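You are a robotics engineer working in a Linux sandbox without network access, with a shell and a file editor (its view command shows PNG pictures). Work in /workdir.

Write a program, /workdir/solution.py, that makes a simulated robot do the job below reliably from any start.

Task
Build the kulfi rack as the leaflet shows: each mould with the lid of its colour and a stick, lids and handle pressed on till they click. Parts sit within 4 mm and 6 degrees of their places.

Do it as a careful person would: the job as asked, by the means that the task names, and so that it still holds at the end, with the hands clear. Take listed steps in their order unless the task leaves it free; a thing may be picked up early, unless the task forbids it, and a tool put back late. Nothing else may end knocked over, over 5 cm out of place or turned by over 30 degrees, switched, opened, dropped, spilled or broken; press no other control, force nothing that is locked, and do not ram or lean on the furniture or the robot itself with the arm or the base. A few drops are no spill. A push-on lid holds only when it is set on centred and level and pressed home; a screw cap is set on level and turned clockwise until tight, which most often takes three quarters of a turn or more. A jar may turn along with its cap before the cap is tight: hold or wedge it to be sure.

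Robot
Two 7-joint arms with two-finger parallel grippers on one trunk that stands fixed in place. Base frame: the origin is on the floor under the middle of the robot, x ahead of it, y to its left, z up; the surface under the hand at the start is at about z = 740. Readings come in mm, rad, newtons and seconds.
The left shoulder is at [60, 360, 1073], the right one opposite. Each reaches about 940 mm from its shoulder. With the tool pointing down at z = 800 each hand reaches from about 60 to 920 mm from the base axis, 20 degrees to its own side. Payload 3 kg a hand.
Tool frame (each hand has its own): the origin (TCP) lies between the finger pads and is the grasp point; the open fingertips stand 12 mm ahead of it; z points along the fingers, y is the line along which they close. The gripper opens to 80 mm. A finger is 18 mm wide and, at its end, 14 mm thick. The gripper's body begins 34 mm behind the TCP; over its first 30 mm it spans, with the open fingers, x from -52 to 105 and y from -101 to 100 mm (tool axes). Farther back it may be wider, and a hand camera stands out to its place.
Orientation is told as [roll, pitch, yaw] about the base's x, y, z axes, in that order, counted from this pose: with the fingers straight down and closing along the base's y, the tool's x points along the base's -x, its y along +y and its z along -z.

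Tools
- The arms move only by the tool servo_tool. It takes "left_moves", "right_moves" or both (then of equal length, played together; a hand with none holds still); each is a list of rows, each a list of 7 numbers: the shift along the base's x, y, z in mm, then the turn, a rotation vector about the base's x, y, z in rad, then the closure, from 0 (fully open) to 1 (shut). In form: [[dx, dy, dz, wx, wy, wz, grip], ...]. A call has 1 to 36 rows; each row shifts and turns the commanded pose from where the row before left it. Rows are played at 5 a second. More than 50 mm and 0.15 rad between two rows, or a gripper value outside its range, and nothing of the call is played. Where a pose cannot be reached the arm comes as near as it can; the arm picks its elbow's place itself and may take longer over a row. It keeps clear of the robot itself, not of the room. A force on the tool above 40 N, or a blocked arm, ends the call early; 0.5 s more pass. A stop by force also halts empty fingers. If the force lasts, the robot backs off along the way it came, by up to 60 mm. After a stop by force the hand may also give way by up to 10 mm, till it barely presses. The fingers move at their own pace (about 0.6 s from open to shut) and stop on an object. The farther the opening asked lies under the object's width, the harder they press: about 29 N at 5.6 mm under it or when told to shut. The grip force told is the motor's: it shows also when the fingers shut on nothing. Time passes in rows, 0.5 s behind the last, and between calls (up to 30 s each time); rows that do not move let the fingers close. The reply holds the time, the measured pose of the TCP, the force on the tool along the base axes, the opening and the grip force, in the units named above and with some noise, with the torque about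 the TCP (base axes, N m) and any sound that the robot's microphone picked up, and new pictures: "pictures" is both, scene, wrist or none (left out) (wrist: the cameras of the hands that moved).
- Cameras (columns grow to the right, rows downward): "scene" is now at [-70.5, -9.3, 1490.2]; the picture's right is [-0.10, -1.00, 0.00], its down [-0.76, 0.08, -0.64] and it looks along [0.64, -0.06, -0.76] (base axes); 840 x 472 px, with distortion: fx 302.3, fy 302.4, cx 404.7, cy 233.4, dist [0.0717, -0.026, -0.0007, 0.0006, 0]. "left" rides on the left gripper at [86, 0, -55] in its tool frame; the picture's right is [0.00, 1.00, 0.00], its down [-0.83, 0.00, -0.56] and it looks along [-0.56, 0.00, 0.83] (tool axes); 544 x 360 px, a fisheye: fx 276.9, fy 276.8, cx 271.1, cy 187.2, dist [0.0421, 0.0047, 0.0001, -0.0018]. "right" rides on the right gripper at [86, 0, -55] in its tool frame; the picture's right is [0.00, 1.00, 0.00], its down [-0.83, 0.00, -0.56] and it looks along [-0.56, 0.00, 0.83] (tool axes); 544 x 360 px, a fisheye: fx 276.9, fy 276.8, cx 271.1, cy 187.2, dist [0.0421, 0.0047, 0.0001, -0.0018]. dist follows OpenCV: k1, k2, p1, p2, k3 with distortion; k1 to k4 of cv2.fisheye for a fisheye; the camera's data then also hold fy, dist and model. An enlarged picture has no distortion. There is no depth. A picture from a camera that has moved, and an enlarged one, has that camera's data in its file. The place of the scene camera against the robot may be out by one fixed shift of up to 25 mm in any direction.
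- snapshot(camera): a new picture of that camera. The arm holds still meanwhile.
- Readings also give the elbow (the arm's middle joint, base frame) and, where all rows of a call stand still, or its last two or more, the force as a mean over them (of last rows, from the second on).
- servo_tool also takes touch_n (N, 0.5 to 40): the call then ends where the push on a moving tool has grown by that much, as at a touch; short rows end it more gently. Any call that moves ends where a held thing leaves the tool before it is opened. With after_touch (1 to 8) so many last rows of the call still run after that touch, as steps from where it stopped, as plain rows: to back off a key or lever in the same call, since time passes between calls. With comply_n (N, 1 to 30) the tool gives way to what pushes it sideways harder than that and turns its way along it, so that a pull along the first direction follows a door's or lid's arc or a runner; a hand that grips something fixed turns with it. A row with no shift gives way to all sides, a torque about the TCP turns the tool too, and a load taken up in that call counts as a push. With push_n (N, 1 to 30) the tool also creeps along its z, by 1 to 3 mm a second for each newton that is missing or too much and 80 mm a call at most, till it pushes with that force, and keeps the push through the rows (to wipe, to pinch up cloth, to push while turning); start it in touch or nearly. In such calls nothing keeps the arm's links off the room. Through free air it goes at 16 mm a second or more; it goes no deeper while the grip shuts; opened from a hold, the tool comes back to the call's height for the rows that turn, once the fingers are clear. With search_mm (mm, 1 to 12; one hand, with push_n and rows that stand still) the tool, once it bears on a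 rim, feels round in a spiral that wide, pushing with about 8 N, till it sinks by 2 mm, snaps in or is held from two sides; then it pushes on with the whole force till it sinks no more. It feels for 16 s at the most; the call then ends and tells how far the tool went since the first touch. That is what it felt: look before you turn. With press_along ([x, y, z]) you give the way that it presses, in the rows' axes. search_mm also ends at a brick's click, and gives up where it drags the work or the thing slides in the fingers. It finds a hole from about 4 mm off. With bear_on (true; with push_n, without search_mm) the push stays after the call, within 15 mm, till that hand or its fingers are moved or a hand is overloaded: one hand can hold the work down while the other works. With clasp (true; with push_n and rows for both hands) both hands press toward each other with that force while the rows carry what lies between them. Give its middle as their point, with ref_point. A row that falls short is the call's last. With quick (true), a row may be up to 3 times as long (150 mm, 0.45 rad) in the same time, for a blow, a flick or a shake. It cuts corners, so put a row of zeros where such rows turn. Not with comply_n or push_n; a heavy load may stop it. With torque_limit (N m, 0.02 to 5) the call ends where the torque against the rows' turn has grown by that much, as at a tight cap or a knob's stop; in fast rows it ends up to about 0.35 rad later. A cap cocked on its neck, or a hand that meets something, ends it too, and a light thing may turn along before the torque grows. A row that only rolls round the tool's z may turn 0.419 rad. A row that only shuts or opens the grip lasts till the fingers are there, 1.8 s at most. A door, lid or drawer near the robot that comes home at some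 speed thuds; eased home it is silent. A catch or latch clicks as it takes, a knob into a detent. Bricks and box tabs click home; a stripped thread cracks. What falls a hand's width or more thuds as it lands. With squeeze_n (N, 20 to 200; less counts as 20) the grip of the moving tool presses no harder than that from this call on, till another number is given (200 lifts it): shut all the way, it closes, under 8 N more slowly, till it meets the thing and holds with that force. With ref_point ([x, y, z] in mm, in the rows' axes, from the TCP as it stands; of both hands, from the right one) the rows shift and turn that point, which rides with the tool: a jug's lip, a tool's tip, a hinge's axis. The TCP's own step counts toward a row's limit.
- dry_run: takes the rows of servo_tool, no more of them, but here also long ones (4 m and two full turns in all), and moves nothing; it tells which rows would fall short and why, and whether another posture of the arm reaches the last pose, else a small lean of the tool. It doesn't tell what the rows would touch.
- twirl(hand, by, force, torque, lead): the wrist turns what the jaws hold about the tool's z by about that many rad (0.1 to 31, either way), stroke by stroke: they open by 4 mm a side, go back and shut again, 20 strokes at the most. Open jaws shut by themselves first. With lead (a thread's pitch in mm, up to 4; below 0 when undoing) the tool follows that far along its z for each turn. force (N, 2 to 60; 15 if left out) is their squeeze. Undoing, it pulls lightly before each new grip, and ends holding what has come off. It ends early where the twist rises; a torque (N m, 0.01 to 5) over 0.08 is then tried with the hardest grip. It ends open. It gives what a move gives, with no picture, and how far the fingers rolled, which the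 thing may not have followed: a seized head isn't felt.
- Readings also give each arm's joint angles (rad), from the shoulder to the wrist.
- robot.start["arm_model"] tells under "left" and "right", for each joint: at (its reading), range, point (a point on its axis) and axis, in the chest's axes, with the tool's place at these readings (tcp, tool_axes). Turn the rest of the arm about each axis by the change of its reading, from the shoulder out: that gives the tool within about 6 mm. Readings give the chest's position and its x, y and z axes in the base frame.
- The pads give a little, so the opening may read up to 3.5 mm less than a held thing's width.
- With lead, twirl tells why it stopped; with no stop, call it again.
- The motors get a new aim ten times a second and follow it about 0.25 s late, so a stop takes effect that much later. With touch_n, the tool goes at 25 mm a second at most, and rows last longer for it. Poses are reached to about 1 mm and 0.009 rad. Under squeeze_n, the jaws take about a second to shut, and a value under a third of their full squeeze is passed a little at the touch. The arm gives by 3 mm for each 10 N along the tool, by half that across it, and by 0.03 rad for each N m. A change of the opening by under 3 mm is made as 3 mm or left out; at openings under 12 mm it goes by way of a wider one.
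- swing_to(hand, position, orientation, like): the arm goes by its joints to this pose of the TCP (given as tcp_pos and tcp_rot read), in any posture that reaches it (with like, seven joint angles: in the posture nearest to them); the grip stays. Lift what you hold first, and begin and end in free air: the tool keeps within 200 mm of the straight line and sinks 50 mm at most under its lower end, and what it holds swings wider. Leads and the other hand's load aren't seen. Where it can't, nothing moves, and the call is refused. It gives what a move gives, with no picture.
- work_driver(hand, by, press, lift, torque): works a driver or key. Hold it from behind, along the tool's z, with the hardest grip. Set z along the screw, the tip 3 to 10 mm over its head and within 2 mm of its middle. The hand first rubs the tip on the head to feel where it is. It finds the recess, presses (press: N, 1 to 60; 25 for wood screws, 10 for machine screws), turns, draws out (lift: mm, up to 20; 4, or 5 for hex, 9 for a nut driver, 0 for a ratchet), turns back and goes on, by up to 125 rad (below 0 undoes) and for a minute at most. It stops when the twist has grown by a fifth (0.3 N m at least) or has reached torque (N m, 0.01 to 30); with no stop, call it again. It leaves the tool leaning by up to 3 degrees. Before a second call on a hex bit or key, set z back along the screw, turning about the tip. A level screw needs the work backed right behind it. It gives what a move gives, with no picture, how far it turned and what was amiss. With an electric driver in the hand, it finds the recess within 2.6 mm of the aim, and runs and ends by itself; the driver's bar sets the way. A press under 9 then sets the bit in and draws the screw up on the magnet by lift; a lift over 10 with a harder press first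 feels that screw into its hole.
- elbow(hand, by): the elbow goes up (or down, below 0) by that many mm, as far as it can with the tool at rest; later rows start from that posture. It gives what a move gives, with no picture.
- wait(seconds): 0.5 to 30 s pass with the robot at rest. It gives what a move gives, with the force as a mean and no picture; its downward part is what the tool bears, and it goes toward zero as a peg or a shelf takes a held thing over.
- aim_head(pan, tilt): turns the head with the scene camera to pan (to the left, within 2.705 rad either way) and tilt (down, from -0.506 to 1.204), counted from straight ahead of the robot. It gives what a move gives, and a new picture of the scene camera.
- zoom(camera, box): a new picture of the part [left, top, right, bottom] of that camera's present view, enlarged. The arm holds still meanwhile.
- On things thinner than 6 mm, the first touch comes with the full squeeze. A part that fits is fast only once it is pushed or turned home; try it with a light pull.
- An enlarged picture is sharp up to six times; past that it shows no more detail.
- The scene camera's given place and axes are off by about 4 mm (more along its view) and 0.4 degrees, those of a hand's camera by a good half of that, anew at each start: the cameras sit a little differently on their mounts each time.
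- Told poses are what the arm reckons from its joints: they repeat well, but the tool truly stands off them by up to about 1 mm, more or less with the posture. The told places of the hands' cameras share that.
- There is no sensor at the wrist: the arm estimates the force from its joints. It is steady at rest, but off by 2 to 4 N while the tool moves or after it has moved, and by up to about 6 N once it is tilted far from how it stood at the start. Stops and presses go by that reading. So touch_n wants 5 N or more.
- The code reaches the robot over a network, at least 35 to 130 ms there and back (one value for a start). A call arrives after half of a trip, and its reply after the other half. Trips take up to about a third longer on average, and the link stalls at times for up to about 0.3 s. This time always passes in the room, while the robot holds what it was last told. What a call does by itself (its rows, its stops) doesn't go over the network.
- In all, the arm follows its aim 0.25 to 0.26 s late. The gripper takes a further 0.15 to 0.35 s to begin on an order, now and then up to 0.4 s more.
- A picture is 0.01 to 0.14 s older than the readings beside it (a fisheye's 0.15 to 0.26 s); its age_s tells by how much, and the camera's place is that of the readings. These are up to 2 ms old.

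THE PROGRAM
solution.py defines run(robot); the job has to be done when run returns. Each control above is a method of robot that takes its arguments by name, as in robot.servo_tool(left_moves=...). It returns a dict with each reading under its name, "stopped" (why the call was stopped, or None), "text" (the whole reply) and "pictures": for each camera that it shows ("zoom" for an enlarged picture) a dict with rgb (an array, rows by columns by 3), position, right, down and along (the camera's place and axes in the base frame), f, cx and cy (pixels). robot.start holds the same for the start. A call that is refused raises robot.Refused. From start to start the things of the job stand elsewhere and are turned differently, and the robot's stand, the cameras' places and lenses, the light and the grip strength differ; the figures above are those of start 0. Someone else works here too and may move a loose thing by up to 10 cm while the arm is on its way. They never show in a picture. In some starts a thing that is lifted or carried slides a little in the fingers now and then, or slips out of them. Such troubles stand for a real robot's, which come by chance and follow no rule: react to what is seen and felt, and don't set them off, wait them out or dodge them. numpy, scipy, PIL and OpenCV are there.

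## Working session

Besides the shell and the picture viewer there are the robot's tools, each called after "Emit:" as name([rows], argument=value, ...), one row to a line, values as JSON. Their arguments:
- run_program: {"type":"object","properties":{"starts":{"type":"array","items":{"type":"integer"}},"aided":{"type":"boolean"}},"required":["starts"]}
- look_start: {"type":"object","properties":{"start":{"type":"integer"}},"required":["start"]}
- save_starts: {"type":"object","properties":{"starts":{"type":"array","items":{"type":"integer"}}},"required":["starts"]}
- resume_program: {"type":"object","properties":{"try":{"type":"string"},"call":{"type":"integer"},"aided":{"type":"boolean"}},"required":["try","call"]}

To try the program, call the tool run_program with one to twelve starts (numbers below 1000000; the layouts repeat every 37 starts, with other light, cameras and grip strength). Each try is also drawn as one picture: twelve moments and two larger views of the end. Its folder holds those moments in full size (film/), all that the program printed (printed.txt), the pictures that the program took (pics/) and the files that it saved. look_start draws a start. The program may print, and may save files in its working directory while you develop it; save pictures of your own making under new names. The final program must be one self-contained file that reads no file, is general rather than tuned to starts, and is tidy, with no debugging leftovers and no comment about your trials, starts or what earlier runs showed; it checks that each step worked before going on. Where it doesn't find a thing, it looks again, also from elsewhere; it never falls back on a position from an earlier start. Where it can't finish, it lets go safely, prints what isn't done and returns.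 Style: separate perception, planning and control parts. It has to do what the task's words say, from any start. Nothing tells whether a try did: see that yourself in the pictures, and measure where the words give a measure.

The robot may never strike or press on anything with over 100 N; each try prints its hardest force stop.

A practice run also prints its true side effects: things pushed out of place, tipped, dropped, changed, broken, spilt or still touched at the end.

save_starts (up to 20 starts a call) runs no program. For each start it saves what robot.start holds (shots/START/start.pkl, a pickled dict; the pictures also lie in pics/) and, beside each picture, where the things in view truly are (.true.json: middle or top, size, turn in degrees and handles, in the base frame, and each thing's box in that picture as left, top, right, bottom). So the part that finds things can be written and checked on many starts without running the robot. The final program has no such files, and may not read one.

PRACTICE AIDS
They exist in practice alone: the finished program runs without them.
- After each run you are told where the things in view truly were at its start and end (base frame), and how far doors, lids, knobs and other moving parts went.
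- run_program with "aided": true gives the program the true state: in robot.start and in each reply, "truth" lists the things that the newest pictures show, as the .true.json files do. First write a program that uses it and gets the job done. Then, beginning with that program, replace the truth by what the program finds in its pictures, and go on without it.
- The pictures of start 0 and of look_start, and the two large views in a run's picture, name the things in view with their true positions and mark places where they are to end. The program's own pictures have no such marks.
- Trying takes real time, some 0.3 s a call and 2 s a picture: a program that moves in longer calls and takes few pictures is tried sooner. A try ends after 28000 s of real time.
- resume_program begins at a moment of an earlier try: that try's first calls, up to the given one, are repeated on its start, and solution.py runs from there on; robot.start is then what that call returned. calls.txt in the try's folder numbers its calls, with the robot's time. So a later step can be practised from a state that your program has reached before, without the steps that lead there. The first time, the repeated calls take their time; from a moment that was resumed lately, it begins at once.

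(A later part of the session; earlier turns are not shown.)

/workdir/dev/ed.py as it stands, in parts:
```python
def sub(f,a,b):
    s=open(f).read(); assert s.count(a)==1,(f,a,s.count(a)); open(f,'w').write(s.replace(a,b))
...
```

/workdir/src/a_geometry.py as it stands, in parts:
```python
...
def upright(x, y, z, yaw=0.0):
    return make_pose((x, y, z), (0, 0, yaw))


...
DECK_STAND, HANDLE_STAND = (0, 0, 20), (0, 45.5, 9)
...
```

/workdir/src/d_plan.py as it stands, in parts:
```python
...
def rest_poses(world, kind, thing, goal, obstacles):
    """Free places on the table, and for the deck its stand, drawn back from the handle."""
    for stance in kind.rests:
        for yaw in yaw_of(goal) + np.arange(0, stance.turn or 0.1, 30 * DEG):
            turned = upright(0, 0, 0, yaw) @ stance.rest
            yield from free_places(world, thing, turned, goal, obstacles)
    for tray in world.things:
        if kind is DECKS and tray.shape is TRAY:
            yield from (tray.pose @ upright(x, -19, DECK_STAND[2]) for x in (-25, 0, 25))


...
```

```bash
cd /workdir && cat src/g_job.py; cat dev/debug.py; cat build.sh; ls dev runs
```

```text
# ======================================================================================
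# The job
# ======================================================================================

EASY = 60       # the highest cost of a transfer that is taken without looking for a better way


@dataclass(eq=False)
class Seat:
    """A place in the rack, with the things that fit it and the one that was put there.

    It lies on its supports (the base or other seats), that far along the first and at that height.
    """
    name: str
    kind: Kind
    choices: list
    supports: list
    height: float
    along: float = 0.0
    part: Thing = None
    patience: int = 7

    @property
    def bearers(self):
        return [it.part if isinstance(it, Seat) else it for it in self.supports]

    @property
    def ready(self):
        """Whether the bearers are known to be in place."""
        return all(it and not it.lost and (it.carrier or it.shape is BASE) for it in self.bearers)

    def spots(self):
        """Where each bearer meets the part."""
        spots = [it.middle + self.along * facing_away(it.pose)[:3, 0] for it in self.bearers]
        return [np.r_[spot[:2], TABLE + self.height + self.kind.depth] for spot in spots]

    def pose(self):
        spots = self.spots()
        dx, dy, _ = spots[1] - spots[0] if len(spots) > 1 else self.bearers[0].pose[:3, 0]
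        return upright(*np.mean(spots, 0)[:2], TABLE + self.height, np.arctan2(dy, dx))


def leaflet_steps(world):
    """The seats of each step of the leaflet."""
    posts = [Seat(f"{side} post", POSTS, world.all_of(POST), world.all_of(BASE), 10, x)
             for side, x in zip(SIDES, PIN_PLACES)]
    deck = Seat("deck", DECKS, world.all_of(DECK), posts, 58)
    moulds, lids, sticks = [], [], []
    for colour, x in MOULD_PLACES.items():
        moulds.append(Seat(f"{colour} mould", MOULDS, world.all_of(MOULD, colour), [deck], 10, x))
        lids.append(Seat(f"{colour} lid", LIDS, world.all_of(LID, colour), moulds[-1:], 87.5))
        sticks.append(Seat(f"{colour} stick", STICKS, world.all_of(STICK), lids[-1:], 15))
    handle = Seat("handle", HANDLES, world.all_of(HANDLE), [deck], 63)
    return [posts, [deck], moulds, lids, sticks, [handle]]


class Builder:
    """Takes the parts to their seats, step by step, and tries again what did not work."""

    def __init__(self, robot):
        self.world = World()
        self.crew = Crew(robot, self.world)
        self.observer = Observer(robot, self.crew)
        self.steps, self.failures = [], Counter()

    def build(self):
        self.observer.survey()
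        self.steps = leaflet_steps(self.world)
        while seats := self.due_seats():
            seats = [seat for seat in seats if seat.patience > 0 and seat.ready]
            if not seats:
                raise Setback("the next step can't be done")
            self.attempt(seats)

    def due_seats(self):
        """The empty seats of the first step that is not done, once all things are looked for."""
        with contextlib.suppress(Setback):
            self.observer.find_missing()
        for seat in itertools.chain(*self.steps):
            if seat.part and not seat.part.carrier:
                seat.part = None
        empty = [[seat for seat in step if not seat.part] for step in self.steps]
        return next(filter(None, empty), [])

    def attempt(self, seats):
        """Tries to bring one part to one of these seats, or nearer to that."""
        seat, plan = seats[0], None
        try:
            seat, plan = self.choose(seats)
            if seat.kind is HANDLES and not plan.aside:
                self.measure_ahead(seat)
            self.pick(seat.kind, plan)
            if plan.aside:
                self.put_down(seat.kind, plan.goal)
            else:
                self.put_in(seat)
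        except Setback as why:
            print(f"{seat.name}: {why}")
            if plan and not isinstance(why, Slip):
                self.failures[plan.thing, plan.side, plan.grip] += 1
            self.free_hand()
        seat.patience -= 1

    # ------------------------------------------------------------ choosing

    def transfers(self, seat, rests):
        """The transfers that serve a seat, the best first; with rests, also by way of one."""
        seated = [other.part for other in itertools.chain(*self.steps)]
        kind, goal, plans = seat.kind, seat.pose(), []
        for thing in seat.choices:
            if thing not in seated and not thing.lost:
                obstacles = self.crew.obstacles(thing)
                goals = [(0, goal), *(plan_rests(self.world, kind, thing, goal, obstacles)
                                      if rests else ())]
                plans += [plan_transfers(kind, thing, pose, obstacles, self.failures, onward)
                          for onward, pose in goals]
        return heapq.merge(*plans, key=by_cost)

    def choose(self, seats):
        """The first seat with an easy transfer; failing that, the first with any."""
        for rests, seat in itertools.product((False, True), seats):
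            for plan in itertools.islice(self.transfers(seat, rests), 12):
                if plan.cost > EASY and not rests:
                    break
                if self.can_do(seat.kind, plan):
                    return seat, plan
                self.failures[plan.thing, plan.side, plan.grip] += 0.5
        self.crew.untwist()
        raise Setback("no part can be brought there")

    def can_do(self, kind, plan):
        """Whether the arm reaches every pose of a transfer."""
        self.crew.take(plan.side)
        entry, lookout = way_in(plan.thing, plan.pick)
        onward = self.crew.route(entry, raised(plan.place.tool, kind.hover),
                                 replace(plan.thing, pose=plan.hold), plan.thing)
        return self.crew.can_travel(lookout, entry, plan.pick.tool, entry, *onward, plan.place.tool)

    def placing(self, kind, goal, spin=None):
        """A reach that brings the held part to a goal, with this spin or the best."""
        arm = self.crew.arm
        spun = kind if spin is None else replace(kind, spins=spin[None])
        reaches = plan_placings(arm.side, spun, arm.grip, arm.hold, arm.aim, goal,
                                self.crew.obstacles())
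        for reach in itertools.islice(reaches, 8):
            if spin is not None or self.crew.can_travel(raised(reach.tool, kind.hover), reach.tool):
                return reach
        raise Setback(f"the {arm.part.name} can't be set there as it is held")

    # ------------------------------------------------------------ handling

    def measure_ahead(self, seat):
        """Measures a bearer that will hardly show past the held part."""
        if self.observer.look_out(seat.spots()[0], side=self.crew.arm.side):
            self.observer.sight(seat.bearers[0], 6)

    def pick(self, kind, plan):
        arm, thing, grip = self.crew.arm, plan.thing, plan.grip
        arm.opening = max(grip.opening, 50)
        self.crew.travel(way_in(thing, plan.pick)[1])
        self.observer.sight(thing, 8 if thing.carrier else 13)
        reach = next(plan_picks(arm.side, replace(kind, spins=plan.pick.spin[None]), grip,
                                thing.pose, self.crew.obstacles(thing)), None)
        if reach is None:
            raise Setback(f"the fingers have no room at the {thing.name}")
        try:
            self.reach_in(thing, grip, reach)
            arm.grasp(thing, grip, reach.spin)
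        except Setback:
            thing.miss()
            raise
        way = reach.way if reach.way[2] > 0.9 else UP
        arm.way_out = way, shifted(reach.tool, (48 if way is UP else SWEEP) * way)
        arm.withdraw()

    def reach_in(self, thing, grip, reach):
        """Brings the open fingers round a thing; round a thin one, they feel for the table."""
        arm, entry = self.crew.arm, way_in(thing, reach)[0]
        arm.opening = grip.opening
        arm.go_to(entry)
        arm.way_out = reach.way, entry
        arm.close_in(reach.tool, touch=10, step=5, way=reach.way)
        if arm.ahead_of(reach.tool, reach.way) > 3:
            raise Setback(f"the fingers met something on the way to the {thing.name}")
        if table_gaps(reach.tool, grip.opening)[0] < 1:
            arm.close_in(raised(reach.tool, -4), touch=6, step=1)
            arm.move(raised(arm.pose, 0.7), step=5)
        else:
            arm.go_to(reach.tool, within=0.8)

    def put_in(self, seat):
        """Sets the held part in its seat, lets go and checks that it stays there."""
        arm, thing = self.crew.arm, self.crew.arm.part
        for tries_left in (2, 1, 0):
            try:
                self.observer.find_missing()
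                reach = self.hover_over(seat)
                self.insert(seat.kind, reach.tool)
                break
            except Setback as why:
                if not tries_left or isinstance(why, Slip):
                    raise
                print(f"{seat.name}: {why}")
                arm.withdraw()
        self.release(reach, seat.pose())
        if thing.lost or not thing.is_at(seat.pose()):
            raise Setback(f"the {thing.name} did not stay in its seat")
        seat.part, thing.carrier = thing, self.world.all_of(BASE)[0]

    def hover_over(self, seat):
        """Holds the part over its seat and measures both; gives the reach that joins them."""
        if not seat.ready:
            raise Setback("what is to bear it is out of place")
        reach = self.placing(seat.kind, seat.pose())
        self.crew.travel(raised(reach.tool, seat.kind.hover))
        if seat.kind is HANDLES:
            self.observer.look_at_hold()
            self.observer.check_rack()
        else:
            self.observer.line_up(seat.bearers, seat.spots())
        return self.placing(seat.kind, seat.pose(), reach.spin)

    def insert(self, kind, goal):
        """Lowers the held part into its seat, feeling for it if need be, and presses it home."""
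        arm = self.crew.arm
        arm.go_to(raised(goal, kind.depth + 6), within=0.5)
        arm.way_out, arm.snapped = (UP, raised(goal, kind.hover)), False
        if kind.depth < 25 or not arm.close_in(raised(goal, 8), touch=9, step=5):
            arm.close_in(raised(goal, -4), touch=9, step=2)
        if arm.ahead_of(goal) > kind.slack and not (kind.snaps and arm.snapped):
            arm.feel_for_hole(12)
        if arm.ahead_of(goal) > kind.slack + 0.5 and not (kind.snaps and arm.snapped):
            raise Setback(f"the {arm.part.name} does not go in")
        for force in (20, 27, 33) if kind.snaps else ():
            if not arm.snapped:
                arm.close_in(raised(goal, -4 - 0.35 * force), touch=force, step=1.5)
                arm.move(raised(arm.pose, 0.5), step=5)
        if kind.snaps and not arm.snapped:
            raise Setback(f"the {arm.part.name} does not click")
        arm.move(raised(arm.pose, 0.5), step=5)

    def release(self, reach, pose):
        """Lets the held part go at this pose, draws back and looks where it is."""
        arm, thing = self.crew.arm, self.crew.arm.part
        arm.let_go(pose)
        entry, lookout = way_in(thing, replace(reach, tool=arm.aim))
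        arm.way_out = reach.way, entry
        arm.withdraw()
        arm.move(lookout, step=20)
        if not self.observer.sees_in_place(thing):
            thing.miss()
            self.observer.find_missing()

    def put_down(self, kind, pose):
        """Sets the held part down outside the rack."""
        arm = self.crew.arm
        reach = self.placing(kind, pose)
        self.crew.travel(raised(reach.tool, kind.hover))
        self.observer.look_at_hold()
        reach = self.placing(kind, pose, reach.spin)
        arm.go_to(raised(reach.tool, 40))
        arm.way_out = UP, arm.aim
        if not arm.close_in(raised(reach.tool, 6), touch=9, step=5):
            arm.close_in(raised(reach.tool, -4), touch=7, step=2)
        if arm.ahead_of(reach.tool) > 14:
            raise Setback(f"something is in the way of the {arm.part.name}")
        arm.move(raised(arm.pose, 0.5), step=5)
        self.release(reach, pose)

    def free_hand(self):
        """Draws the working hand back, and puts what it holds where it was or on a free place."""
        arm = self.crew.arm
        with contextlib.suppress(Setback):
            arm.withdraw()
        if arm.part:
            thing, kind = arm.part, KINDS[arm.part.shape]
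            free = rest_poses(self.world, kind, thing, thing.pose, self.crew.obstacles())
            for pose in [thing.pose, *itertools.islice(free, 6)]:
                with contextlib.suppress(Setback):
                    if arm.part:
                        self.put_down(kind, pose)
        if arm.part:
            thing = arm.part
            with contextlib.suppress(Slip):
                arm.close_in(upright(0, 0, TABLE), touch=8, step=5)
                arm.let_go(arm.carried.pose)
                thing.miss()
            self.crew.rise()

    def finish(self):
        """Takes the hands away and tells what is left to do."""
        with contextlib.suppress(Setback):
            self.free_hand()
            self.crew.park()
        undone = [seat.name for seat in itertools.chain(*self.steps) if not seat.part]
        if undone or not self.steps:
            print("Not done:", ", ".join(undone) or "the whole rack")
        else:
            print("The rack is built.")


def run(robot):
    builder = Builder(robot)
    try:
        builder.build()
    except Setback as why:
        print("Giving up:", why)
    finally:
        builder.finish()


# ---- practice logging (never part of the final program)
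import builtins, json, os, pickle, time, traceback
np.set_printoptions(precision=1, suppress=True, linewidth=200)
LOG = open("log.txt", "w"); STATE = {"t": 0, "n": 0, "truth": [], "pic": 0}
def log(*a): builtins.print("%5.0f" % STATE["t"], *a, file=LOG, flush=True)
def print(*a): log("**", *a)
JOINTS = []
class Spy:
    def __init__(s, r): s.r = r; s.start = r.start; s.Refused = r.Refused
    def __getattr__(s, name):
        def call(**k):
            out = getattr(s.r, name)(**k); STATE["n"] += 1; STATE["t"] = out.get("time_s") or STATE["t"]
            if out.get("pictures"):
                T = out.get("truth") or []; STATE["truth"] = T["things"] if isinstance(T, dict) else T
                for p in out["pictures"].values(): p["_truth"] = STATE["truth"]; p["_call"] = STATE["n"]
            extra = [l for l in out["text"].split("\n") if not l.startswith(("left_", "right_", "time_s", "chest", "head pan", "pictures", "truth", "left joints", "right joints"))]
            extra = [l.replace("the force on the tool changed by as much as was asked", "TOUCH").split("; the commanded pose")[0] for l in extra if not l.startswith("stops so far")]
            if name == "servo_tool":
                h = "left" if "left_moves" in k else "right"; JOINTS.append((STATE["n"], h, out[h + "_tcp_pos"], out[h + "_tcp_rot"], out[h + "_joint angles"], out[h + "_elbow"], out[h + "_wrist_torque"], out[h + "_finger_force"]))
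                log("   #%d" % STATE["n"], h[0], len(k[h + "_moves"]), {a: b for a, b in k.items() if "moves" not in a} or "", np.array(out[h + "_tcp_pos"]), np.degrees(out[h + "_tcp_rot"]), "F", np.array(out[h + "_wrist_force"]), "gap", out[h + "_finger_gap"], *extra)
            elif name not in ("zoom", "snapshot") and "every row is in reach" not in out["text"]: log("   #%d" % STATE["n"], name, *extra)
            return out
        return call
FITS = []
_measure = measure
def measure(views, thing, freedom, others=(), tries=3):
    fit = _measure(views, thing, freedom, others, tries)
    new = replace(thing, pose=fit.pose); key = thing.name.split()[-1]
    T = [t for t in views[0].picture.get("_truth", []) if t["name"].endswith(key) and thing.colour in t["name"]]
    mid = carry(fit.pose, (0, 0, {"post": 34, "deck": 2.5, "mould": 42.5, "lid": 9.5, "stick": 62.5, "base": 13}.get(key, 0)))
    t = min(T, key=lambda t: np.linalg.norm(t["centre"] - mid)) if T else None
    who = traceback.extract_stack()[-2].name
    log(" fit%d" % len(FITS), who, thing.name, "q%.2f" % fit.quality, "d", new.middle - thing.middle, "lean %.1f" % (lean_of(fit.pose) / DEG), "dyaw %.1f" % (wrap(yaw_of(fit.pose) - yaw_of(thing.pose)) / DEG), *(("ERR", mid - t["centre"], "tilt", t["tilt"]) if t else ()))
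    FITS.append(dict(name=thing.name, colour=thing.colour, calls=[v.picture["_call"] for v in views], cams=[v.pose for v in views], positions=[np.array(v.picture["position"]) for v in views], fs=[v.picture["f"] for v in views], cxs=[(v.picture["cx"], v.picture["cy"]) for v in views], before=thing.pose, pose=fit.pose, q=fit.quality, freedom=(freedom.frame, freedom.ranges, freedom.sigmas), truth=t,
                     others=[(o.name, o.pose) for o in others], fingers=[[(f.pose, f.gap) for f in v.fingers] for v in views],
                     riders=[(o.name, np.linalg.inv(o.carrier.pose) @ o.pose) for o in STATE["world"].things if o.carrier and o.carrier.name == thing.name and o.lost_at is None]))
    return fit
def wrap_method(cls, name, before=None, after=None):
    old = getattr(cls, name)
    def new(self, *a, **k):
        if before: before(self, *a, **k)
        out = old(self, *a, **k)
        if after: after(self, out, *a, **k)
        return out
    setattr(cls, name, new)
def tag(p): return "%s%+d%s:%.0f%s" % (p.side[0], round(np.degrees(np.arctan2(p.grip.pose[2, 0], -p.grip.pose[2, 2]))), "/" if p.pick.way[2] < 1 else "", p.cost, " ASIDE %s" % p.goal[:3, 3] if p.aside else "")
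wrap_method(Builder, "build", before=lambda s: STATE.update(world=s.world, builder=s))
wrap_method(Builder, "choose", after=lambda s, out, seats: log("STEP", out[0].name, tag(out[1]), out[1].thing.middle))
wrap_method(Observer, "locate", before=lambda s, t: log("** locate", t.name, t.lost_at), after=lambda s, out, t: log("** located", t.name, out, t.middle, "lean %.0f" % (lean_of(t.pose) / DEG)))
wrap_method(Observer, "calibrate", after=lambda s, out, side, deck: log("CAL", side, s.crew.arms[side].correction[:3, 3], Rotation.from_matrix(s.crew.arms[side].correction[:3, :3]).as_rotvec() / DEG, "head", s.head.shift))
wrap_method(Crew, "untwist", before=lambda s: log("** untwist", s.arm.side, np.degrees(s.arm.joints)))
_run = run
def run(robot):
    t0 = time.time()
    try: _run(Spy(robot))
    except Exception: log("** CRASH", traceback.format_exc()); builtins.print(traceback.format_exc()[-700:])
    pickle.dump(FITS, open("fits.pkl", "wb")); pickle.dump(JOINTS, open("joints.pkl", "wb")); log("real %.0f s" % (time.time() - t0)); LOG.close()
    builtins.print(*[l[:110] for l in open("log.txt").read().splitlines() if "**" in l][-6:], sep="\n")
#!/bin/bash
# ./build.sh [debug [extra files]]
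cd /workdir; cat src/*.py > solution.py
if [ "$1" = debug ]; then cat dev/debug.py "${@:2}" >> solution.py; fi
python3 -m py_compile solution.py && wc -l solution.py
dev:
bias.py
cal.json
debug.py
dims.py
ed.py
fits.py
jt.py
last.py
leaf.json
leaf37.json
lib0.py
lib1.py
rect.py
scene.json
src_v1
stats.py
t10.py
t11.py
t12.py
t13.py
t14.py
t15.py
t16.py
t17.py
t18.py
t19.py
t2.py
t20.py
t21.py
t22.py
t3.py
t4.py
t5.py
t6.py
t7.py
t8.py
t9.py
t_cal.py
util.py
x_dry.py
x_post.py
x_room.py
x_skip.py

runs:
002_start1
004_start5
005_start5
006_start5
007_start5
008_start5
009_start5
010_start5
011_start5
012_start0
012_start1
013_start43
013_start46
013_start48
013_start53
013_start55
013_start60
013_start64
013_start65
013_start69
013_start72
014_start14
015_start5
016_start5
017_start0
017_start2
017_start3
017_start4
018_start10
018_start13
018_start15
018_start16
018_start17
018_start18
018_start19
018_start20
018_start6
018_start7
018_start8
018_start9
019_start8
020_start35
021_start2
021_start5
022_start2
022_start5
023_start0
023_start1
023_start11
023_start3
023_start33
023_start35
023_start36
023_start4
023_start6
023_start7
023_start8
023_start9
```

```bash
cd /workdir && cat dev/t6.py dev/ed.py; grep -n -E "STEP|\*\*" runs/023_start1/log.txt | cut -c1-170 | head -50; grep -n -E "STEP|\*\*" runs/023_start35/log.txt | cut -c1-170 | head -40
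```

```text
from util import *
import time, itertools, heapq
from collections import Counter
S=module('d')
def layout(i):
    T=[]
    for c in('scene','left','right'):
        U=json.load(open(f'/workdir/shots/{i}/pics/000_{c}.true.json')); U=U['things'] if isinstance(U,dict) else U
        T+=[u for u in U if not any(u['centre']==t['centre'] for t in T)]
    W=S.World(); th={}
    for t in T:
        n=t['name']; c=t['centre']; z=t['foot_top_z'][0]; y=np.radians(t['yaw']); k=n.split()[-1]
        sh={'base':S.BASE,'post':S.POST,'deck':S.DECK,'mould':S.MOULD,'lid':S.LID,'stick':S.STICK}[k]
        P=S.upright(c[0],c[1],z,y)
        if k in('base','deck'): P=S.facing_away(P)
        name=n.split()[0]+' '+k if k in('mould','lid') else k+str(sum(q.startswith(k) for q in th)) if k in('post','stick') else k
        th[name]=W.add(name,sh,P,n.split()[0] if k in('mould','lid') else '')
    tray=S.raised(th['deck'].pose,-20); th['tray']=W.add('tray',S.TRAY,tray); th['handle']=W.add('handle',S.HANDLE,tray@S.make_pose(S.HANDLE_STAND))
    st=[t for t in W.things if t.shape is S.STICK]; po=[t for t in W.things if t.shape is S.POST]
    if len(po)==2 and st:
        a,b=po[0].pose[:3,3],po[1].pose[:3,3]; H=S.upright(*(a+b)[:2]/2,740,np.arctan2(*(b-a)[1::-1]))
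        if S.inside_frame(H,st[0].pose[:3,3])[1]<0: H=H@S.upright(0,0,0,np.pi)
        th['holder']=W.add('holder',S.HOLDER,H)
    L=np.array(json.load(open('/workdir/dev/leaf37.json'))[str(i)])
    th['leaflet']=W.add('leaflet',S.LEAFLET,L); W.add('prop',S.LEAFLET_PROP,L); W.add('wall',S.WALL,L@S.make_pose((0,245 if i in (13,33) else 215,0)))
    W.mark_out(); return W,th
def steps(th):
    b=th['base'].pose; at=lambda x,z:b@S.make_pose((x,0,z))
    return [('post0',S.POSTS,at(-122,10)),('post1',S.POSTS,at(122,10)),('deck',S.DECKS,at(0,58))]+[(c+' mould',S.MOULDS,at(x,10)) for c,x in S.MOULD_PLACES.items()]+[(c+' lid',S.LIDS,at(x,87.5)) for c,x in S.MOULD_PLACES.items()]+[('stick%d'%k,S.STICKS,at(x,15)) for k,x in enumerate(S.MOULD_PLACES.values())]+[('handle',S.HANDLES,at(0,63))]
def tag(p): return '%s%+d%s:%.0f'%(p.side[0],round(np.degrees(np.arctan2(p.grip.pose[2,0],-p.grip.pose[2,2]))),'/' if p.pick.way[2]<1 else '',p.cost)
def plan(W,kind,t,goal):
    obs=S.Obstacles(W.others(t)); p=next(S.plan_transfers(kind,t,goal,obs,Counter()),None)
    if p and p.cost<70: return tag(p)
    rests=S.plan_rests(W,kind,t,goal,obs)
    r=next(heapq.merge(*[S.plan_transfers(kind,t,pose,obs,Counter(),c) for c,pose in rests],key=S.by_cost),None)
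    return '[%s %d R%s]'%(p and tag(p),len(rests),r and tag(r))
if __name__=='__main__':
  for i in map(int,sys.argv[1:]):
    try: W,th=layout(i)
    except KeyError as e: print(i,'missing',e); continue
    t0=time.time(); out=[]
    for n,kind,goal in steps(th):
        if n not in th: out.append('?'); continue
        out.append(plan(W,kind,th[n],goal)); th[n].pose=goal
    print(i,' '.join(out),'%.0fs'%(time.time()-t0),flush=True)
def sub(f,a,b):
    s=open(f).read(); assert s.count(a)==1,(f,a,s.count(a)); open(f,'w').write(s.replace(a,b))
A,B,C,D,E,F,G=['/workdir/src/'+n+'.py' for n in('a_geometry','b_fit','c_find','d_plan','e_control','f_watch','g_job')]
115:  155 STEP left post l-42:45 [ 485.5 -217.5  782. ]
124:  173 ** left post: the post can't be set there as it is held
125:  173 ** left post: the post can't be set there as it is held
126:  173 ** left post: the post can't be set there as it is held
137:  188 STEP left post l-42:53 [ 485.5 -217.3  781.8]
140:  202 ** left post: the fingers have no room at the post
143:  225 STEP right post r-21:6 [ 485.5 -216.1  781.7]
162:  291 STEP left post l-21:39 ASIDE [ 675.3 -114.2  740. ] [ 538.2 -168.5  782.1]
180:  325 STEP left post l+14:12 [ 675.1 -114.5  774. ]
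200:  368 STEP deck l-21/:46 ASIDE [590.7 181.  760. ] [585.1 150.1 764.5]
218:  397 ** locate deck [590.7 181.  764.5]
236:  415 ** located deck True [590.9 185.8 755.5] lean 25
238:  415 STEP deck l+14:12 [590.9 185.8 755.5]
243:  427 ** deck: the fingers met something on the way to the deck
245:  428 ** locate deck [591.  185.7 755.8]
264:  446 ** located deck True [591.3 185.5 755.9] lean 25
265:  446 STEP deck l+10:12 [591.3 185.5 755.9]
270:  456 ** deck: the fingers met something on the way to the deck
272:  458 ** locate deck [590.9 185.7 755.8]
291:  476 ** located deck True [591.4 185.5 755.7] lean 25
292:  476 STEP deck l+18:13 [591.4 185.5 755.7]
297:  486 ** deck: the fingers met something on the way to the deck
299:  487 ** locate deck [591.3 185.6 755.7]
318:  505 ** located deck True [591.4 185.3 755.4] lean 25
319:  505 STEP deck l+21:17 [591.4 185.3 755.4]
324:  516 ** deck: the fingers met something on the way to the deck
326:  518 ** locate deck [591.5 185.3 755.9]
345:  535 ** located deck True [591.5 185.2 755.5] lean 25
346:  535 STEP deck l+4:19 [591.5 185.2 755.5]
351:  546 ** deck: the fingers met something on the way to the deck
353:  547 ** locate deck [591.4 185.5 755.6]
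372:  566 ** located deck True [591.7 185.  755.5] lean 25
373:  566 STEP deck l+7:15 [591.7 185.  755.5]
376:  572 ** deck: the fingers have no room at the deck
377:  572 ** Giving up: the next step can't be done
379:  578 ** Not done: deck, orange mould, green mould, pink mould, purple mould, orange lid, green lid, pink lid, purple lid, orange stick, green stick, pink stick, purp
135:  147 STEP left post l-21:11 [542.2 108.9 781.9]
158:  206 STEP right post l-28:8 [547.9  37.2 781.9]
179:  254 STEP deck r-24:93 ASIDE [342.9 312.3 760. ] [362.5 336.8 764.5]
198:  288 ** locate deck [342.9 312.3 764.5]
218:  313 ** located deck True [338.9 308.1 755.5] lean 25
228:  313 STEP deck r-4:95 ASIDE [342.9 312.3 760. ] [338.9 308.1 755.5]
233:  327 ** deck: the fingers met something on the way to the deck
235:  328 ** locate deck [339.2 308.3 755.7]
257:  353 ** located deck True [339.5 307.9 755.9] lean 25
262:  353 STEP deck r-4:102 ASIDE [342.9 312.3 760. ] [339.5 307.9 755.9]
267:  366 ** deck: the fingers met something on the way to the deck
269:  367 ** locate deck [340.1 308.4 755.7]
291:  392 ** located deck True [340.1 307.8 755.6] lean 25
296:  392 STEP deck r-4:110 ASIDE [342.9 312.3 760. ] [340.1 307.8 755.6]
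301:  405 ** deck: the fingers met something on the way to the deck
303:  406 ** locate deck [340.8 308.4 755.6]
323:  429 ** located deck True [340.5 308.  755.5] lean 25
328:  429 STEP deck r-4:118 ASIDE [342.9 312.3 760. ] [340.5 308.  755.5]
333:  442 ** deck: the fingers met something on the way to the deck
335:  443 ** locate deck [341.1 308.1 755.7]
357:  467 ** located deck True [341.  308.1 755.8] lean 25
362:  467 STEP deck r-4:126 ASIDE [342.9 312.3 760. ] [341.  308.1 755.8]
367:  480 ** deck: the fingers met something on the way to the deck
369:  482 ** locate deck [341.5 308.2 755.8]
391:  506 ** located deck True [341.  308.1 755.6] lean 25
396:  506 STEP deck r-4:135 ASIDE [342.9 312.3 760. ] [341.  308.1 755.6]
401:  519 ** deck: the fingers met something on the way to the deck
403:  521 ** locate deck [341.6 308.2 755.9]
425:  544 ** located deck True [341.  308.1 755.5] lean 25
426:  544 ** Giving up: the next step can't be done
428:  554 ** Not done: deck, orange mould, green mould, pink mould, purple mould, orange lid, green lid, pink lid, purple lid, orange stick, green stick, pink stick, purp
```

```bash
cd /workdir/dev && python3 - <<'E'
from ed import *
sub(D,"""            yield from (tray.pose @ upright(x, -19, DECK_STAND[2]) for x in (-25, 0, 25))""",
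"""            yield tray.pose @ upright(0, -17, DECK_STAND[2])""")
E
cat util.py | head -40; (time python3 t6.py 1 35) 2>&1 | tail -8
```

```text
import sys, json, glob, types, numpy as np, cv2
sys.path.insert(0,'/workdir')
def source(upto='z'):
    return ''.join(open(f).read() for f in sorted(glob.glob('/workdir/src/*.py')) if f.split('/')[-1][0]<=upto)
def module(upto='z'):
    m=types.ModuleType('sol'); sys.modules['sol']=m; open('/tmp/sol.py','w').write(source(upto))
    exec(compile(source(upto),'/tmp/sol.py','exec'),m.__dict__); return m
def load(p):
    p=p[:-4] if p.endswith('.png') else p
    d=json.load(open(p+'.json')); d={k:(np.array(v) if isinstance(v,list) else v) for k,v in d.items()}
    d['rgb']=cv2.imread(p+'.png')[:,:,::-1].copy(); return d
def draw(S,view,items,k=1,text='',crop=False):
    """items: (thing, others)"""
    im=cv2.resize(view.rgb[:,:,::-1].astype(np.uint8),None,fx=k,fy=k,interpolation=cv2.INTER_CUBIC); allp=[]
    for t,o in items:
        P,n=S.visible_edges(view,t,o)
        uv=(view.project(S.carry(t.pose,P))+0.5)*k-0.5; allp.append(uv)
        for u in uv: cv2.circle(im,(int(round(u[0]*16)),int(round(u[1]*16))),14,(255,255,0),-1,cv2.LINE_AA,4)
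    if crop and len(np.vstack(allp)):
        a=np.vstack(allp); c=(a.min(0)+a.max(0))/2; h=(a.max(0)-a.min(0)).max()/2+15
        im=cv2.getRectSubPix(im,(int(2*h),int(2*h)),tuple(map(float,c)))
    if crop: im=cv2.resize(im,(crop,crop),interpolation=cv2.INTER_AREA)
    cv2.putText(im,text,(3,14),0,0.5,(0,0,0),3); cv2.putText(im,text,(3,14),0,0.5,(0,255,255),1)
    return im
def sheet(ims,cols,out='/tmp/m.png',w=None):
    if w: ims=[cv2.resize(i,(w,int(w*i.shape[0]/i.shape[1])),interpolation=cv2.INTER_AREA) for i in ims]
    h=max(i.shape[0] for i in ims); w=max(i.shape[1] for i in ims); rows=-(-len(ims)//cols)
    M=np.zeros((rows*h,cols*w,3),np.uint8)
    for n,i in enumerate(ims): M[n//cols*h:n//cols*h+i.shape[0],n%cols*w:n%cols*w+i.shape[1]]=i
    cv2.imwrite(out,M)
np.set_printoptions(precision=2,suppress=True,linewidth=170)
1 [None 4 Rr-21:37] r-21:6 [None 1 Rl-24:52] l+28:7 l+14:3 l+0:3 r+0:2 l+0:2 r-7:3 r+0:1 r+0:1 r-14:2 r+0:1 r+0:0 r+0:0 l+7:2 42s
35 l-21:10 l-28:9 [None 1 Rr-24:100] l+0:1 l+0:2 l+0:2 l-7:2 l-21:27 l+7:1 l+0:0 l+7:1 l+0:0 l+0:0 l+0:0 l+0:0 l+0:12 11s

real	0m53.236s
user	0m52.835s
sys	0m0.163s
```

```bash
cd /workdir/dev && cat t16.py | head -30; python3 t16.py 1 35 >/dev/null 2>&1; ls -la /tmp/m.png
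```

```text
from t6 import *
ims=[]
for i in map(int,sys.argv[1:]):
    W,th=layout(i)
    v=S.View(load(f'/workdir/shots/{i}/pics/000_scene.png'))
    # top-down rectified
    xs,ys=np.meshgrid(np.arange(1100,0,-2.2),np.arange(800,-800,-2.2),indexing='ij')
    P=np.stack([xs,ys,xs*0+740],-1); uv=v.project(P).astype(np.float32)
    im=cv2.remap(v.rgb[:,:,::-1].astype(np.uint8).copy(),uv,None,cv2.INTER_LINEAR)
    im[abs(W.overhang(P))<1.5]=(0,0,255)
    cv2.putText(im,str(i),(3,14),0,0.5,(0,255,255),1)
    ims.append(im)
sheet(ims,2)
-rw-r--r-- 1 agent agent 957667 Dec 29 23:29 /tmp/m.png
```

View /tmp/m.png

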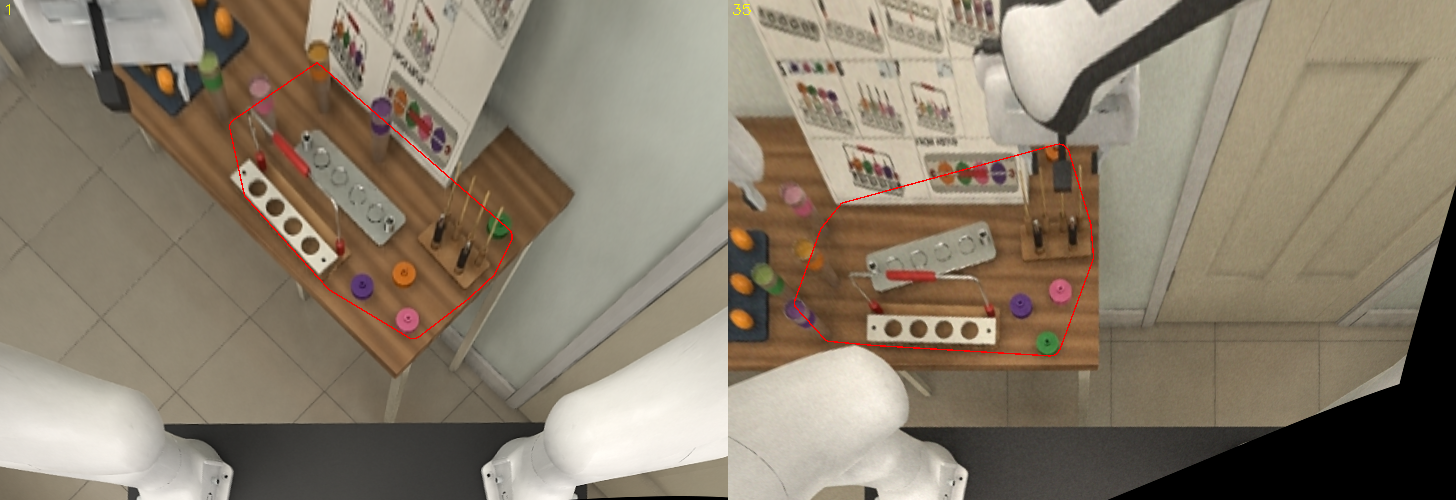

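```bash
cd /workdir && grep -h "STEP deck" runs/02[1-3]*/log.txt runs/018*/log.txt | awk '{print $4,$5}' | sed 's/\[.*//' | sort | uniq -c | sort -k2 | awk '{printf "%s %s %s; ",$1,$2,$3}'; echo; grep -n -E "STEP|\*\*" runs/023_start6/log.txt | cut -c1-150 | head -60; cat dev/t22.py
```

```text
9  ; 1 l+10:12 ; 1 l+14:12 ; 1 l+18:13 ; 1 l+21:17 ; 1 l+4:19 ; 1 l+7:15 ; 1 l-14/:22 ; 1 l-18/:22 ; 1 l-21/:17 ; 1 l-21/:19 ; 1 l-21/:20 ; 1 l-21/:46 ASIDE; 1 l-24:18 ; 1 r-14/:36 ; 1 r-18/:18 ; 1 r-21/:17 ; 1 r-21/:18 ; 2 r-24:18 ; 1 r-24:19 ; 1 r-24:93 ASIDE; 1 r-28/:10 ; 1 r-4:102 ASIDE; 1 r-4:110 ASIDE; 1 r-4:118 ASIDE; 1 r-4:126 ASIDE; 1 r-4:135 ASIDE; 1 r-4:95 ASIDE; 
131:  149 STEP left post r-21:10 [ 477.3 -225.1  781.5]
133:  156 ** untwist right [-76.3 -40.  112.3 148.7  45.3  22.2  51.7]
154:  195 STEP right post r-21:13 [ 431.7 -280.7  781.5]
174:  231 STEP deck r-24:19 [505.3  56.9 764.5]
191:  283 ** deck: the deck does not go in
201:  308 ** deck: the deck does not go in
210:  332 ** deck: the deck does not go in
215:  341 ** locate deck [606.  -47.8 822.4]
237:  364 ** located deck True [564.6 -11.5 750.9] lean 8
240:  364 STEP deck r-28/:10 [564.6 -11.5 750.9]
262:  398 STEP orange mould r+0:2 [ 615.9 -179.4  782.6]
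284:  437 STEP green mould l+42:23 [924.4  87.4 782.3]
294:  459 ** green mould: the green mould slipped out of the fingers
295:  459 ** locate green mould [891.   76.5 904.4]
307:  479 ** located green mould True [791.3  93.5 757.4] lean 85
308:  479 STEP pink mould l+7:3 [765.2 213.2 782.8]
329:  512 STEP purple mould l+0:3 [683.6 160.7 782.6]
349:  544 STEP green mould l+84:39 ASIDE [755.8 152.3 740. ] [791.3  93.5 757.4]
368:  604 ** untwist left [  4.   41.4   4.7 107.1 131.5  58.9  20.6]
371:  611 STEP green mould l+14:3 [755.8 152.3 782.5]
390:  642 STEP orange lid l+0:4 [ 319.3 -183.1  749.6]
412:  686 STEP green lid r+7:1 [ 355.  -104.9  749.7]
432:  719 STEP pink lid r-7:2 [ 439.  -156.7  749.7]
454:  752 STEP purple lid r-7:2 [ 590.2 -349.4  749.7]
474:  788 STEP orange stick r+0:0 [ 474.2 -291.8  810.2]
493:  820 STEP green stick r+0:0 [ 497.  -264.   810.2]
501:  832 ** green stick: the stick slipped out of the fingers
503:  832 ** locate stick [ 497.2 -264.3  850.9]
515:  845 ** located stick True [ 521. -236.  807.] lean 0
517:  845 STEP green stick r+0:0 [ 451.8 -319.2  810.1]
536:  878 STEP pink stick r+0:2 [ 521. -236.  807.]
555:  908 STEP purple stick r+0:0 [ 520.6 -235.9  810.1]
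563:  920 ** purple stick: the fingers closed to 0 mm, not on the stick
565:  921 ** locate holder [ 470.2 -264.3  764.3]
581:  936 ** located holder True [ 470.2 -264.4  763.8] lean 0
582:  936 ** locate stick [ 515.9 -238.3  810.1]
594:  951 ** located stick True [ 498.9 -264.7  810. ] lean 2
596:  951 STEP purple stick r-7:0 [ 498.9 -264.7  810. ]
618:  989 STEP handle l+0:3 [540.4  27.  803.6]
635: 1033 ** handle: the handle does not go in
653: 1072 ** The rack is built.
# refit all holds
from fits import *
import re
S=module('c'); keys=sys.argv[2:]
for key in keys:
  A=[]
  for r in sorted(glob.glob('/workdir/runs/%s_start*'%sys.argv[1])):
    seen=set()
    for l in open(r+'/log.txt'):
        m=re.match(r'\s*\d+\s+fit(\d+) measure_hold (.*?) q',l)
        if not(m and m[2].endswith(key)): continue
        f,vs,t,o=get(S,r,int(m[1]))
        if f['calls'][0] in seen: continue
        seen.add(f['calls'][0]); t=S.replace(t,pose=f['before']); zc={"post":34,"deck":2.5,"mould":42.5,"lid":9.5,"stick":62.5}.get(key,0)
        F=[S.measure(vs,t,S.held_freedom(f['freedom'][0],k),o,tries=5) for k in(1,3)]
        c=f['truth']['centre'] if f['truth'] else S.carry(t.pose,(0,0,zc)); E=[S.carry(x.pose,(0,0,zc))-c for x in F]
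        A.append((F[0].quality,F[1].support/F[0].support,np.linalg.norm(E[0]),np.linalg.norm(E[1])))
        if A[-1][1]>1.15 or A[-1][2]>2.5 or A[-1][0]<.55: print(' ',r[-8:],m[1],key,'q',np.array([x.quality for x in F]),'sup',np.array([x.support for x in F]),*E,'lean',np.array([S.lean_of(x.pose)/S.DEG for x in F]),f['truth'] and f['truth']['tilt'])
  A=np.array(A); print(key,len(A),'q',np.percentile(A[:,0],[0,50]),'ratio',np.percentile(A[:,1],[50,100]),'err',np.percentile(A[:,2],[50,90,100]),np.percentile(A[:,3],[50,90,100]),flush=True)
```

```bash
cd /workdir && sed -n '174,215p;618,653p' runs/023_start6/log.txt | cut -c1-230
```

```text
  231 STEP deck r-24:19 [505.3  56.9 764.5]
  235    #105 r 13  [504.3  56.4 872.5] [  0.3 -24.4 -41.1] F [-0.6 -0.7  2. ] gap 49.8
  235  fit114 sight deck q0.80 d [0.5 0.5 0.7] lean 0.1 dyaw -0.0 ERR [0.8 0.4 1.2] tilt 0
  238    #107 r 8  [506.   57.4 787.7] [  0.3 -24.4 -41.1] F [ 0.2 -0.1  2.2] gap 30.0
  240    #108 r 5 {'touch_n': 10} [506.   57.3 764.4] [  0.3 -24.4 -41.1] F [-1.3  0.2  1.7] gap 30.0
  241    #109 r 2  [505.7  57.4 764.5] [  0.3 -24.4 -41.1] F [-1.3  0.3  1.8] gap 30.0
  242    #110 r 3  [505.7  57.4 764.5] [  0.3 -24.4 -41.1] F [-1.3  0.3  1.7] gap 14.2
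  244    #111 r 7  [505.6  57.2 813.2] [  0.3 -24.4 -41.1] F [-0.2  0.7 -2.7] gap 14.2
  252    #113 r 36  [566.9  -3.9 888.7] [  0.  -24.6  61.4] F [ 0.4  0.5 -0.7] gap 13.9
  259    #114 r 30  [613.4 -48.8 852.5] [  0.  -24.3 139.3] F [-0.8  1.1  1.2] gap 13.9
  259  fit115 measure_hold deck q0.69 d [-0.   0.  -0.9] lean 7.8 dyaw -0.0 ERR [-0.5  0.1  5.3] tilt 3
  259  fit116 sight post q0.64 d [-0.5  0.8 -0.2] lean 0.0 dyaw 0.0 ERR [ 0.2  1.5 -0.1] tilt 0
  259  fit117 sight post q0.71 d [-3.1  1.5 -0.2] lean 0.0 dyaw 0.0 ERR [-0.9  0.7 -0.2] tilt 0
  261    #117 r 5  [611.2 -48.1 827.9] [ -0.1 -32.3 139. ] F [ 0.6 -0.9  1.8] gap 13.9
  262    #118 r 2  [611.2 -48.3 827.4] [  0.1 -32.3 138.9] F [ 0.5 -0.9  2.6] gap 13.9
  266    #119 r 15 {'touch_n': 9} [612.1 -49.  809.6] [ -1.  -32.1 139.5] F [-0.8  1.4  0.6] gap 13.9 stopped in row 14 (right hand): TOUCH
  283    #120 r 3 {'push_n': 12, 'search_mm': 4, 'press_along': [0, 0, -1]} [611.2 -45.8 810.1] [ -0.9 -31.8 139.6] F [ 2.3 -4.9  6.4] gap 13.9 the right tool went since the first touch: [-1.1, 3.3, 0.7]
  283 ** deck: the deck does not go in
  285    #121 r 7  [608.5 -43.6 848.9] [ -0.6 -32.2 139.4] F [ 1.1 -0.4 -0.9] gap 13.9
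  286    #123 r 4  [611.7 -48.5 852.9] [ -0.6 -32.2 139.5] F [-1.5 -0.4 -0.8] gap 13.9
  286  fit118 measure_hold deck q0.44 d [-0.   0.   1.2] lean 0.6 dyaw 0.0 ERR [ 0.6 -0.4  5.9] tilt 10
  286  fit119 measure_hold deck q0.95 d [ 11.7 -10.  -10.7] lean 6.7 dyaw 0.1 ERR [ 12.5 -10.6  -5.9] tilt 10
  286  fit120 sight post q0.72 d [-0.1  1.2 -0.1] lean 0.0 dyaw -0.0 ERR [ 0.   2.7 -0.3] tilt 0
  286  fit121 sight post q0.73 d [-0.5 -0.5 -0. ] lean 0.0 dyaw -0.0 ERR [-2.4  1.2 -0.2] tilt 0
  289    #126 r 4  [600.3 -38.9 839.6] [ -1.2 -38.7 139.9] F [ 2.2 -0.1  1.4] gap 13.9
  291    #127 r 15 {'touch_n': 9} [601.3 -38.8 833.2] [ -1.1 -38.3 139.8] F [ 1.4 -0.1 -0.7] gap 13.9 stopped in row 7 (right hand): TOUCH
  308    #128 r 3 {'push_n': 12, 'search_mm': 4, 'press_along': [0, 0, -1]} [600.7 -41.9 831.2] [ -0.7 -38.  140. ] F [ 4.9 -3.3  6.9] gap 13.9 the right tool went since the first touch: [-1.4, -3.1, -2.0]
  308 ** deck: the deck does not go in
  310    #129 r 6  [597.1 -39.5 860.7] [ -0.4 -38.4 139.9] F [ 0.  -0.7 -1.3] gap 13.9
  311    #131 r 4  [600.8 -39.5 865.6] [ -1.3 -38.8 139.6] F [ 0.   0.5 -0.7] gap 13.9
  311  fit122 measure_hold deck q0.96 d [ 0.4 -0.2  1.3] lean 0.7 dyaw -0.0 ERR [11.8 -9.8 -6.6] tilt 16
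  311  fit123 sight post q0.74 d [-0.3  1.   0.1] lean 0.0 dyaw -0.0 ERR [-0.3  3.6 -0.2] tilt 0
  311  fit124 sight post q0.65 d [-0.5 -0.   0.1] lean 0.0 dyaw -0.0 ERR [-2.9  1.2 -0.1] tilt 0
  313    #134 r 4  [600.  -38.1 837.6] [ -0.6 -38.6 139.2] F [ 0.4 -0.5  0.4] gap 13.9
  315    #135 r 14 {'touch_n': 9} [600.1 -37.6 832.9] [ -0.6 -38.3 139.1] F [-1.2 -0.1  0.4] gap 13.9 stopped in row 6 (right hand): TOUCH
  332    #136 r 3 {'push_n': 12, 'search_mm': 4, 'press_along': [0, 0, -1]} [598.8 -40.7 831.3] [ -0.5 -37.2 139.4] F [ 5.9 -1.7  7.7] gap 13.9 the right tool went since the first touch: [-2.5, -3.2, -1.4]
  332 ** deck: the deck does not go in
  334    #137 r 5  [594.5 -38.7 859.7] [ -0.2 -37.6 139.2] F [ 0.6 -2.1 -3.1] gap 13.9
  336    #138 r 24 {'touch_n': 8} [594.8 -38.3 833.3] [ -0.3 -37.6 139.4] F [ 1.  -0.8  1.6] gap 13.9 stopped in row 7 (right hand): TOUCH
  338    #139 r 3  [594.8 -38.4 833.2] [ -0.3 -37.6 139.4] F [ 1.  -0.7  1.1] gap 30.0
  341    #140 r 13  [ 594.6  -39.1 1130.2] [ -0.3 -37.6 139.4] F [ 1.   0.8 -0.5] gap 30.0
  341 ** locate deck [606.  -47.8 822.4]
  989 STEP handle l+0:3 [540.4  27.  803.6]
  996    #519 l 29  [605.5  -8.9 975.7] [ -0.1  -0.3 -79.8] F [1.  0.6 0.3] gap 79.9
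  996  fit236 sight deck q0.63 d [-0.8 -1.2 -0. ] lean 0.1 dyaw -0.8 ERR [-0.4 -0.1  0.3] tilt 180
 1000    #521 l 15  [541.1  27.2 955.7] [  24.2   -0.1 -130.9] F [ 0.5 -1.6  0.8] gap 50.2
 1000  fit237 sight handle q0.61 d [-1.1 -0.4 -0.1] lean 0.1 dyaw 0.1
 1003    #523 l 7  [539.5  26.8 879.8] [  24.2   -0.1 -130.9] F [ 0.2 -1.8  2.5] gap 36.0
 1004    #524 l 6 {'touch_n': 10} [539.3  27.  852. ] [  24.2   -0.1 -130.9] F [ 0.1 -0.7  2.6] gap 36.0
 1005    #525 l 2  [539.3  27.3 852. ] [  24.1   -0.1 -130.9] F [-0.1 -0.9  2.5] gap 36.0
 1007    #526 l 3  [539.2  27.3 852.1] [  24.1    0.  -130.9] F [ 0.5 -0.2  3.8] gap 15.2
 1009    #527 l 7  [539.4  27.2 899.5] [  24.1   -0.1 -130.9] F [ 0.5 -2.5 -0.7] gap 15.2
 1012    #529 l 11  [611.8 -49.  951.5] [  24.    -0.1 -131. ] F [-0.4 -0.4 -0.2] gap 15.2
 1012  fit238 measure_hold handle q0.43 d [-0.4  0.3  0.5] lean 0.4 dyaw -0.0
 1012  fit239 measure_hold handle q0.54 d [1.8 4.3 1.6] lean 0.6 dyaw 0.2
 1012  fit240 sight orange lid q0.57 d [-0.7 -0.1  0.1] lean 0.0 dyaw -0.0 ERR [-0.2 -0.1  0.2] tilt 0
 1014    #532 l 4  [610.  -52.7 925.6] [  24.2   -0.5 -131.5] F [ 1.4 -1.3  1.6] gap 15.2
 1016    #533 l 13 {'touch_n': 9} [610.2 -53.9 922.1] [  24.3   -0.2 -131.6] F [ 1.  -1.4  1.2] gap 15.2 stopped in row 6 (left hand): TOUCH
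 1033    #534 l 3 {'push_n': 12, 'search_mm': 4, 'press_along': [0, 0, -1]} [611.5 -52.8 921.8] [  24.8   -0.5 -131.6] F [ 0.9 -0.9  8.8] gap 15.2 the left tool went since the first touch: [1.3, 0.2, -0.2]
 1033 ** handle: the handle does not go in
 1035    #535 l 5  [610.5 -52.4 945.9] [  24.5   -0.6 -131.5] F [-0.2 -2.5 -1.2] gap 15.2
 1036    #537 l 4  [610.1 -53.4 950.4] [  23.9   -0.4 -131.1] F [ 0.2 -1.3  1.2] gap 15.2
 1036  fit241 measure_hold handle q0.51 d [-0.5 -0.2  0.5] lean 0.5 dyaw -0.1
 1036  fit242 sight green lid q0.53 d [-0.7  1.2  0.1] lean 0.0 dyaw 0.0 ERR [0.1 1.4 0.2] tilt 0
 1038    #540 l 4  [610.5 -53.2 924.8] [  24.3   -0.2 -131. ] F [ 0.  -2.2  1. ] gap 15.2
 1040    #541 l 2  [610.5 -53.3 924.6] [  24.3   -0.2 -131. ] F [-0.1 -2.1  0.9] gap 15.2
 1040    #542 l 2  [610.5 -53.3 924.6] [  24.3   -0.2 -131. ] F [-0.1 -2.2  1. ] gap 15.2
 1042    #543 l 12 {'touch_n': 9} [610.4 -53.3 921.8] [  24.7   -0.5 -131. ] F [ 1.  -0.9  2.1] gap 15.2 stopped in row 6 (left hand): TOUCH
 1056    #544 l 3 {'push_n': 12, 'search_mm': 4, 'press_along': [0, 0, -1]} [612.5 -49.5 908. ] [  25.    -0.4 -130.9] F [ 0.1 -1.6  2.6] gap 15.2 the left tool went since the first touch: [2.0, 4.3, -13.8] stopped in row 3 (left 
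 1058    #545 l 10 {'touch_n': 20} [612.2 -49.1 906.6] [  25.5   -0.4 -130.9] F [ 0.  -1.3  1.5] gap 15.2 heard: snap stopped in row 10 (left hand): TOUCH
 1059    #546 l 2  [612.2 -49.1 906.6] [  25.1   -0.3 -130.8] F [-1.2 -0.3  1.1] gap 15.2
 1060    #547 l 2  [612.3 -49.1 906.6] [  24.9   -0.3 -130.8] F [-1.4 -0.3  0.6] gap 15.2
 1062    #548 l 3  [612.2 -49.1 906.6] [  24.9   -0.3 -130.8] F [-0.5 -0.9  1.4] gap 36.3
 1063    #549 l 5  [612.5 -49.  934.7] [  24.9   -0.3 -130.8] F [ 0.5 -2.   0.8] gap 36.3
 1065    #550 l 7  [ 612.1  -49.5 1010.6] [  24.9   -0.3 -130.8] F [ 0.9 -1.9  0.8] gap 36.3
 1065  fit243 sees_in_place handle q0.59 d [0.4 0.1 0.6] lean 0.1 dyaw 0.3
 1072    #553 l 31  [ 360.4  460.  1400.2] [-0.3 -0.2 -0.1] F [ 1.2 -0.8 -0.8] gap 36.3
 1072 ** The rack is built.
```

```bash
cd /workdir/dev && python3 fits.py 023_start6 113 124 2>&1 | tail -2
```

```text
(no output)
```

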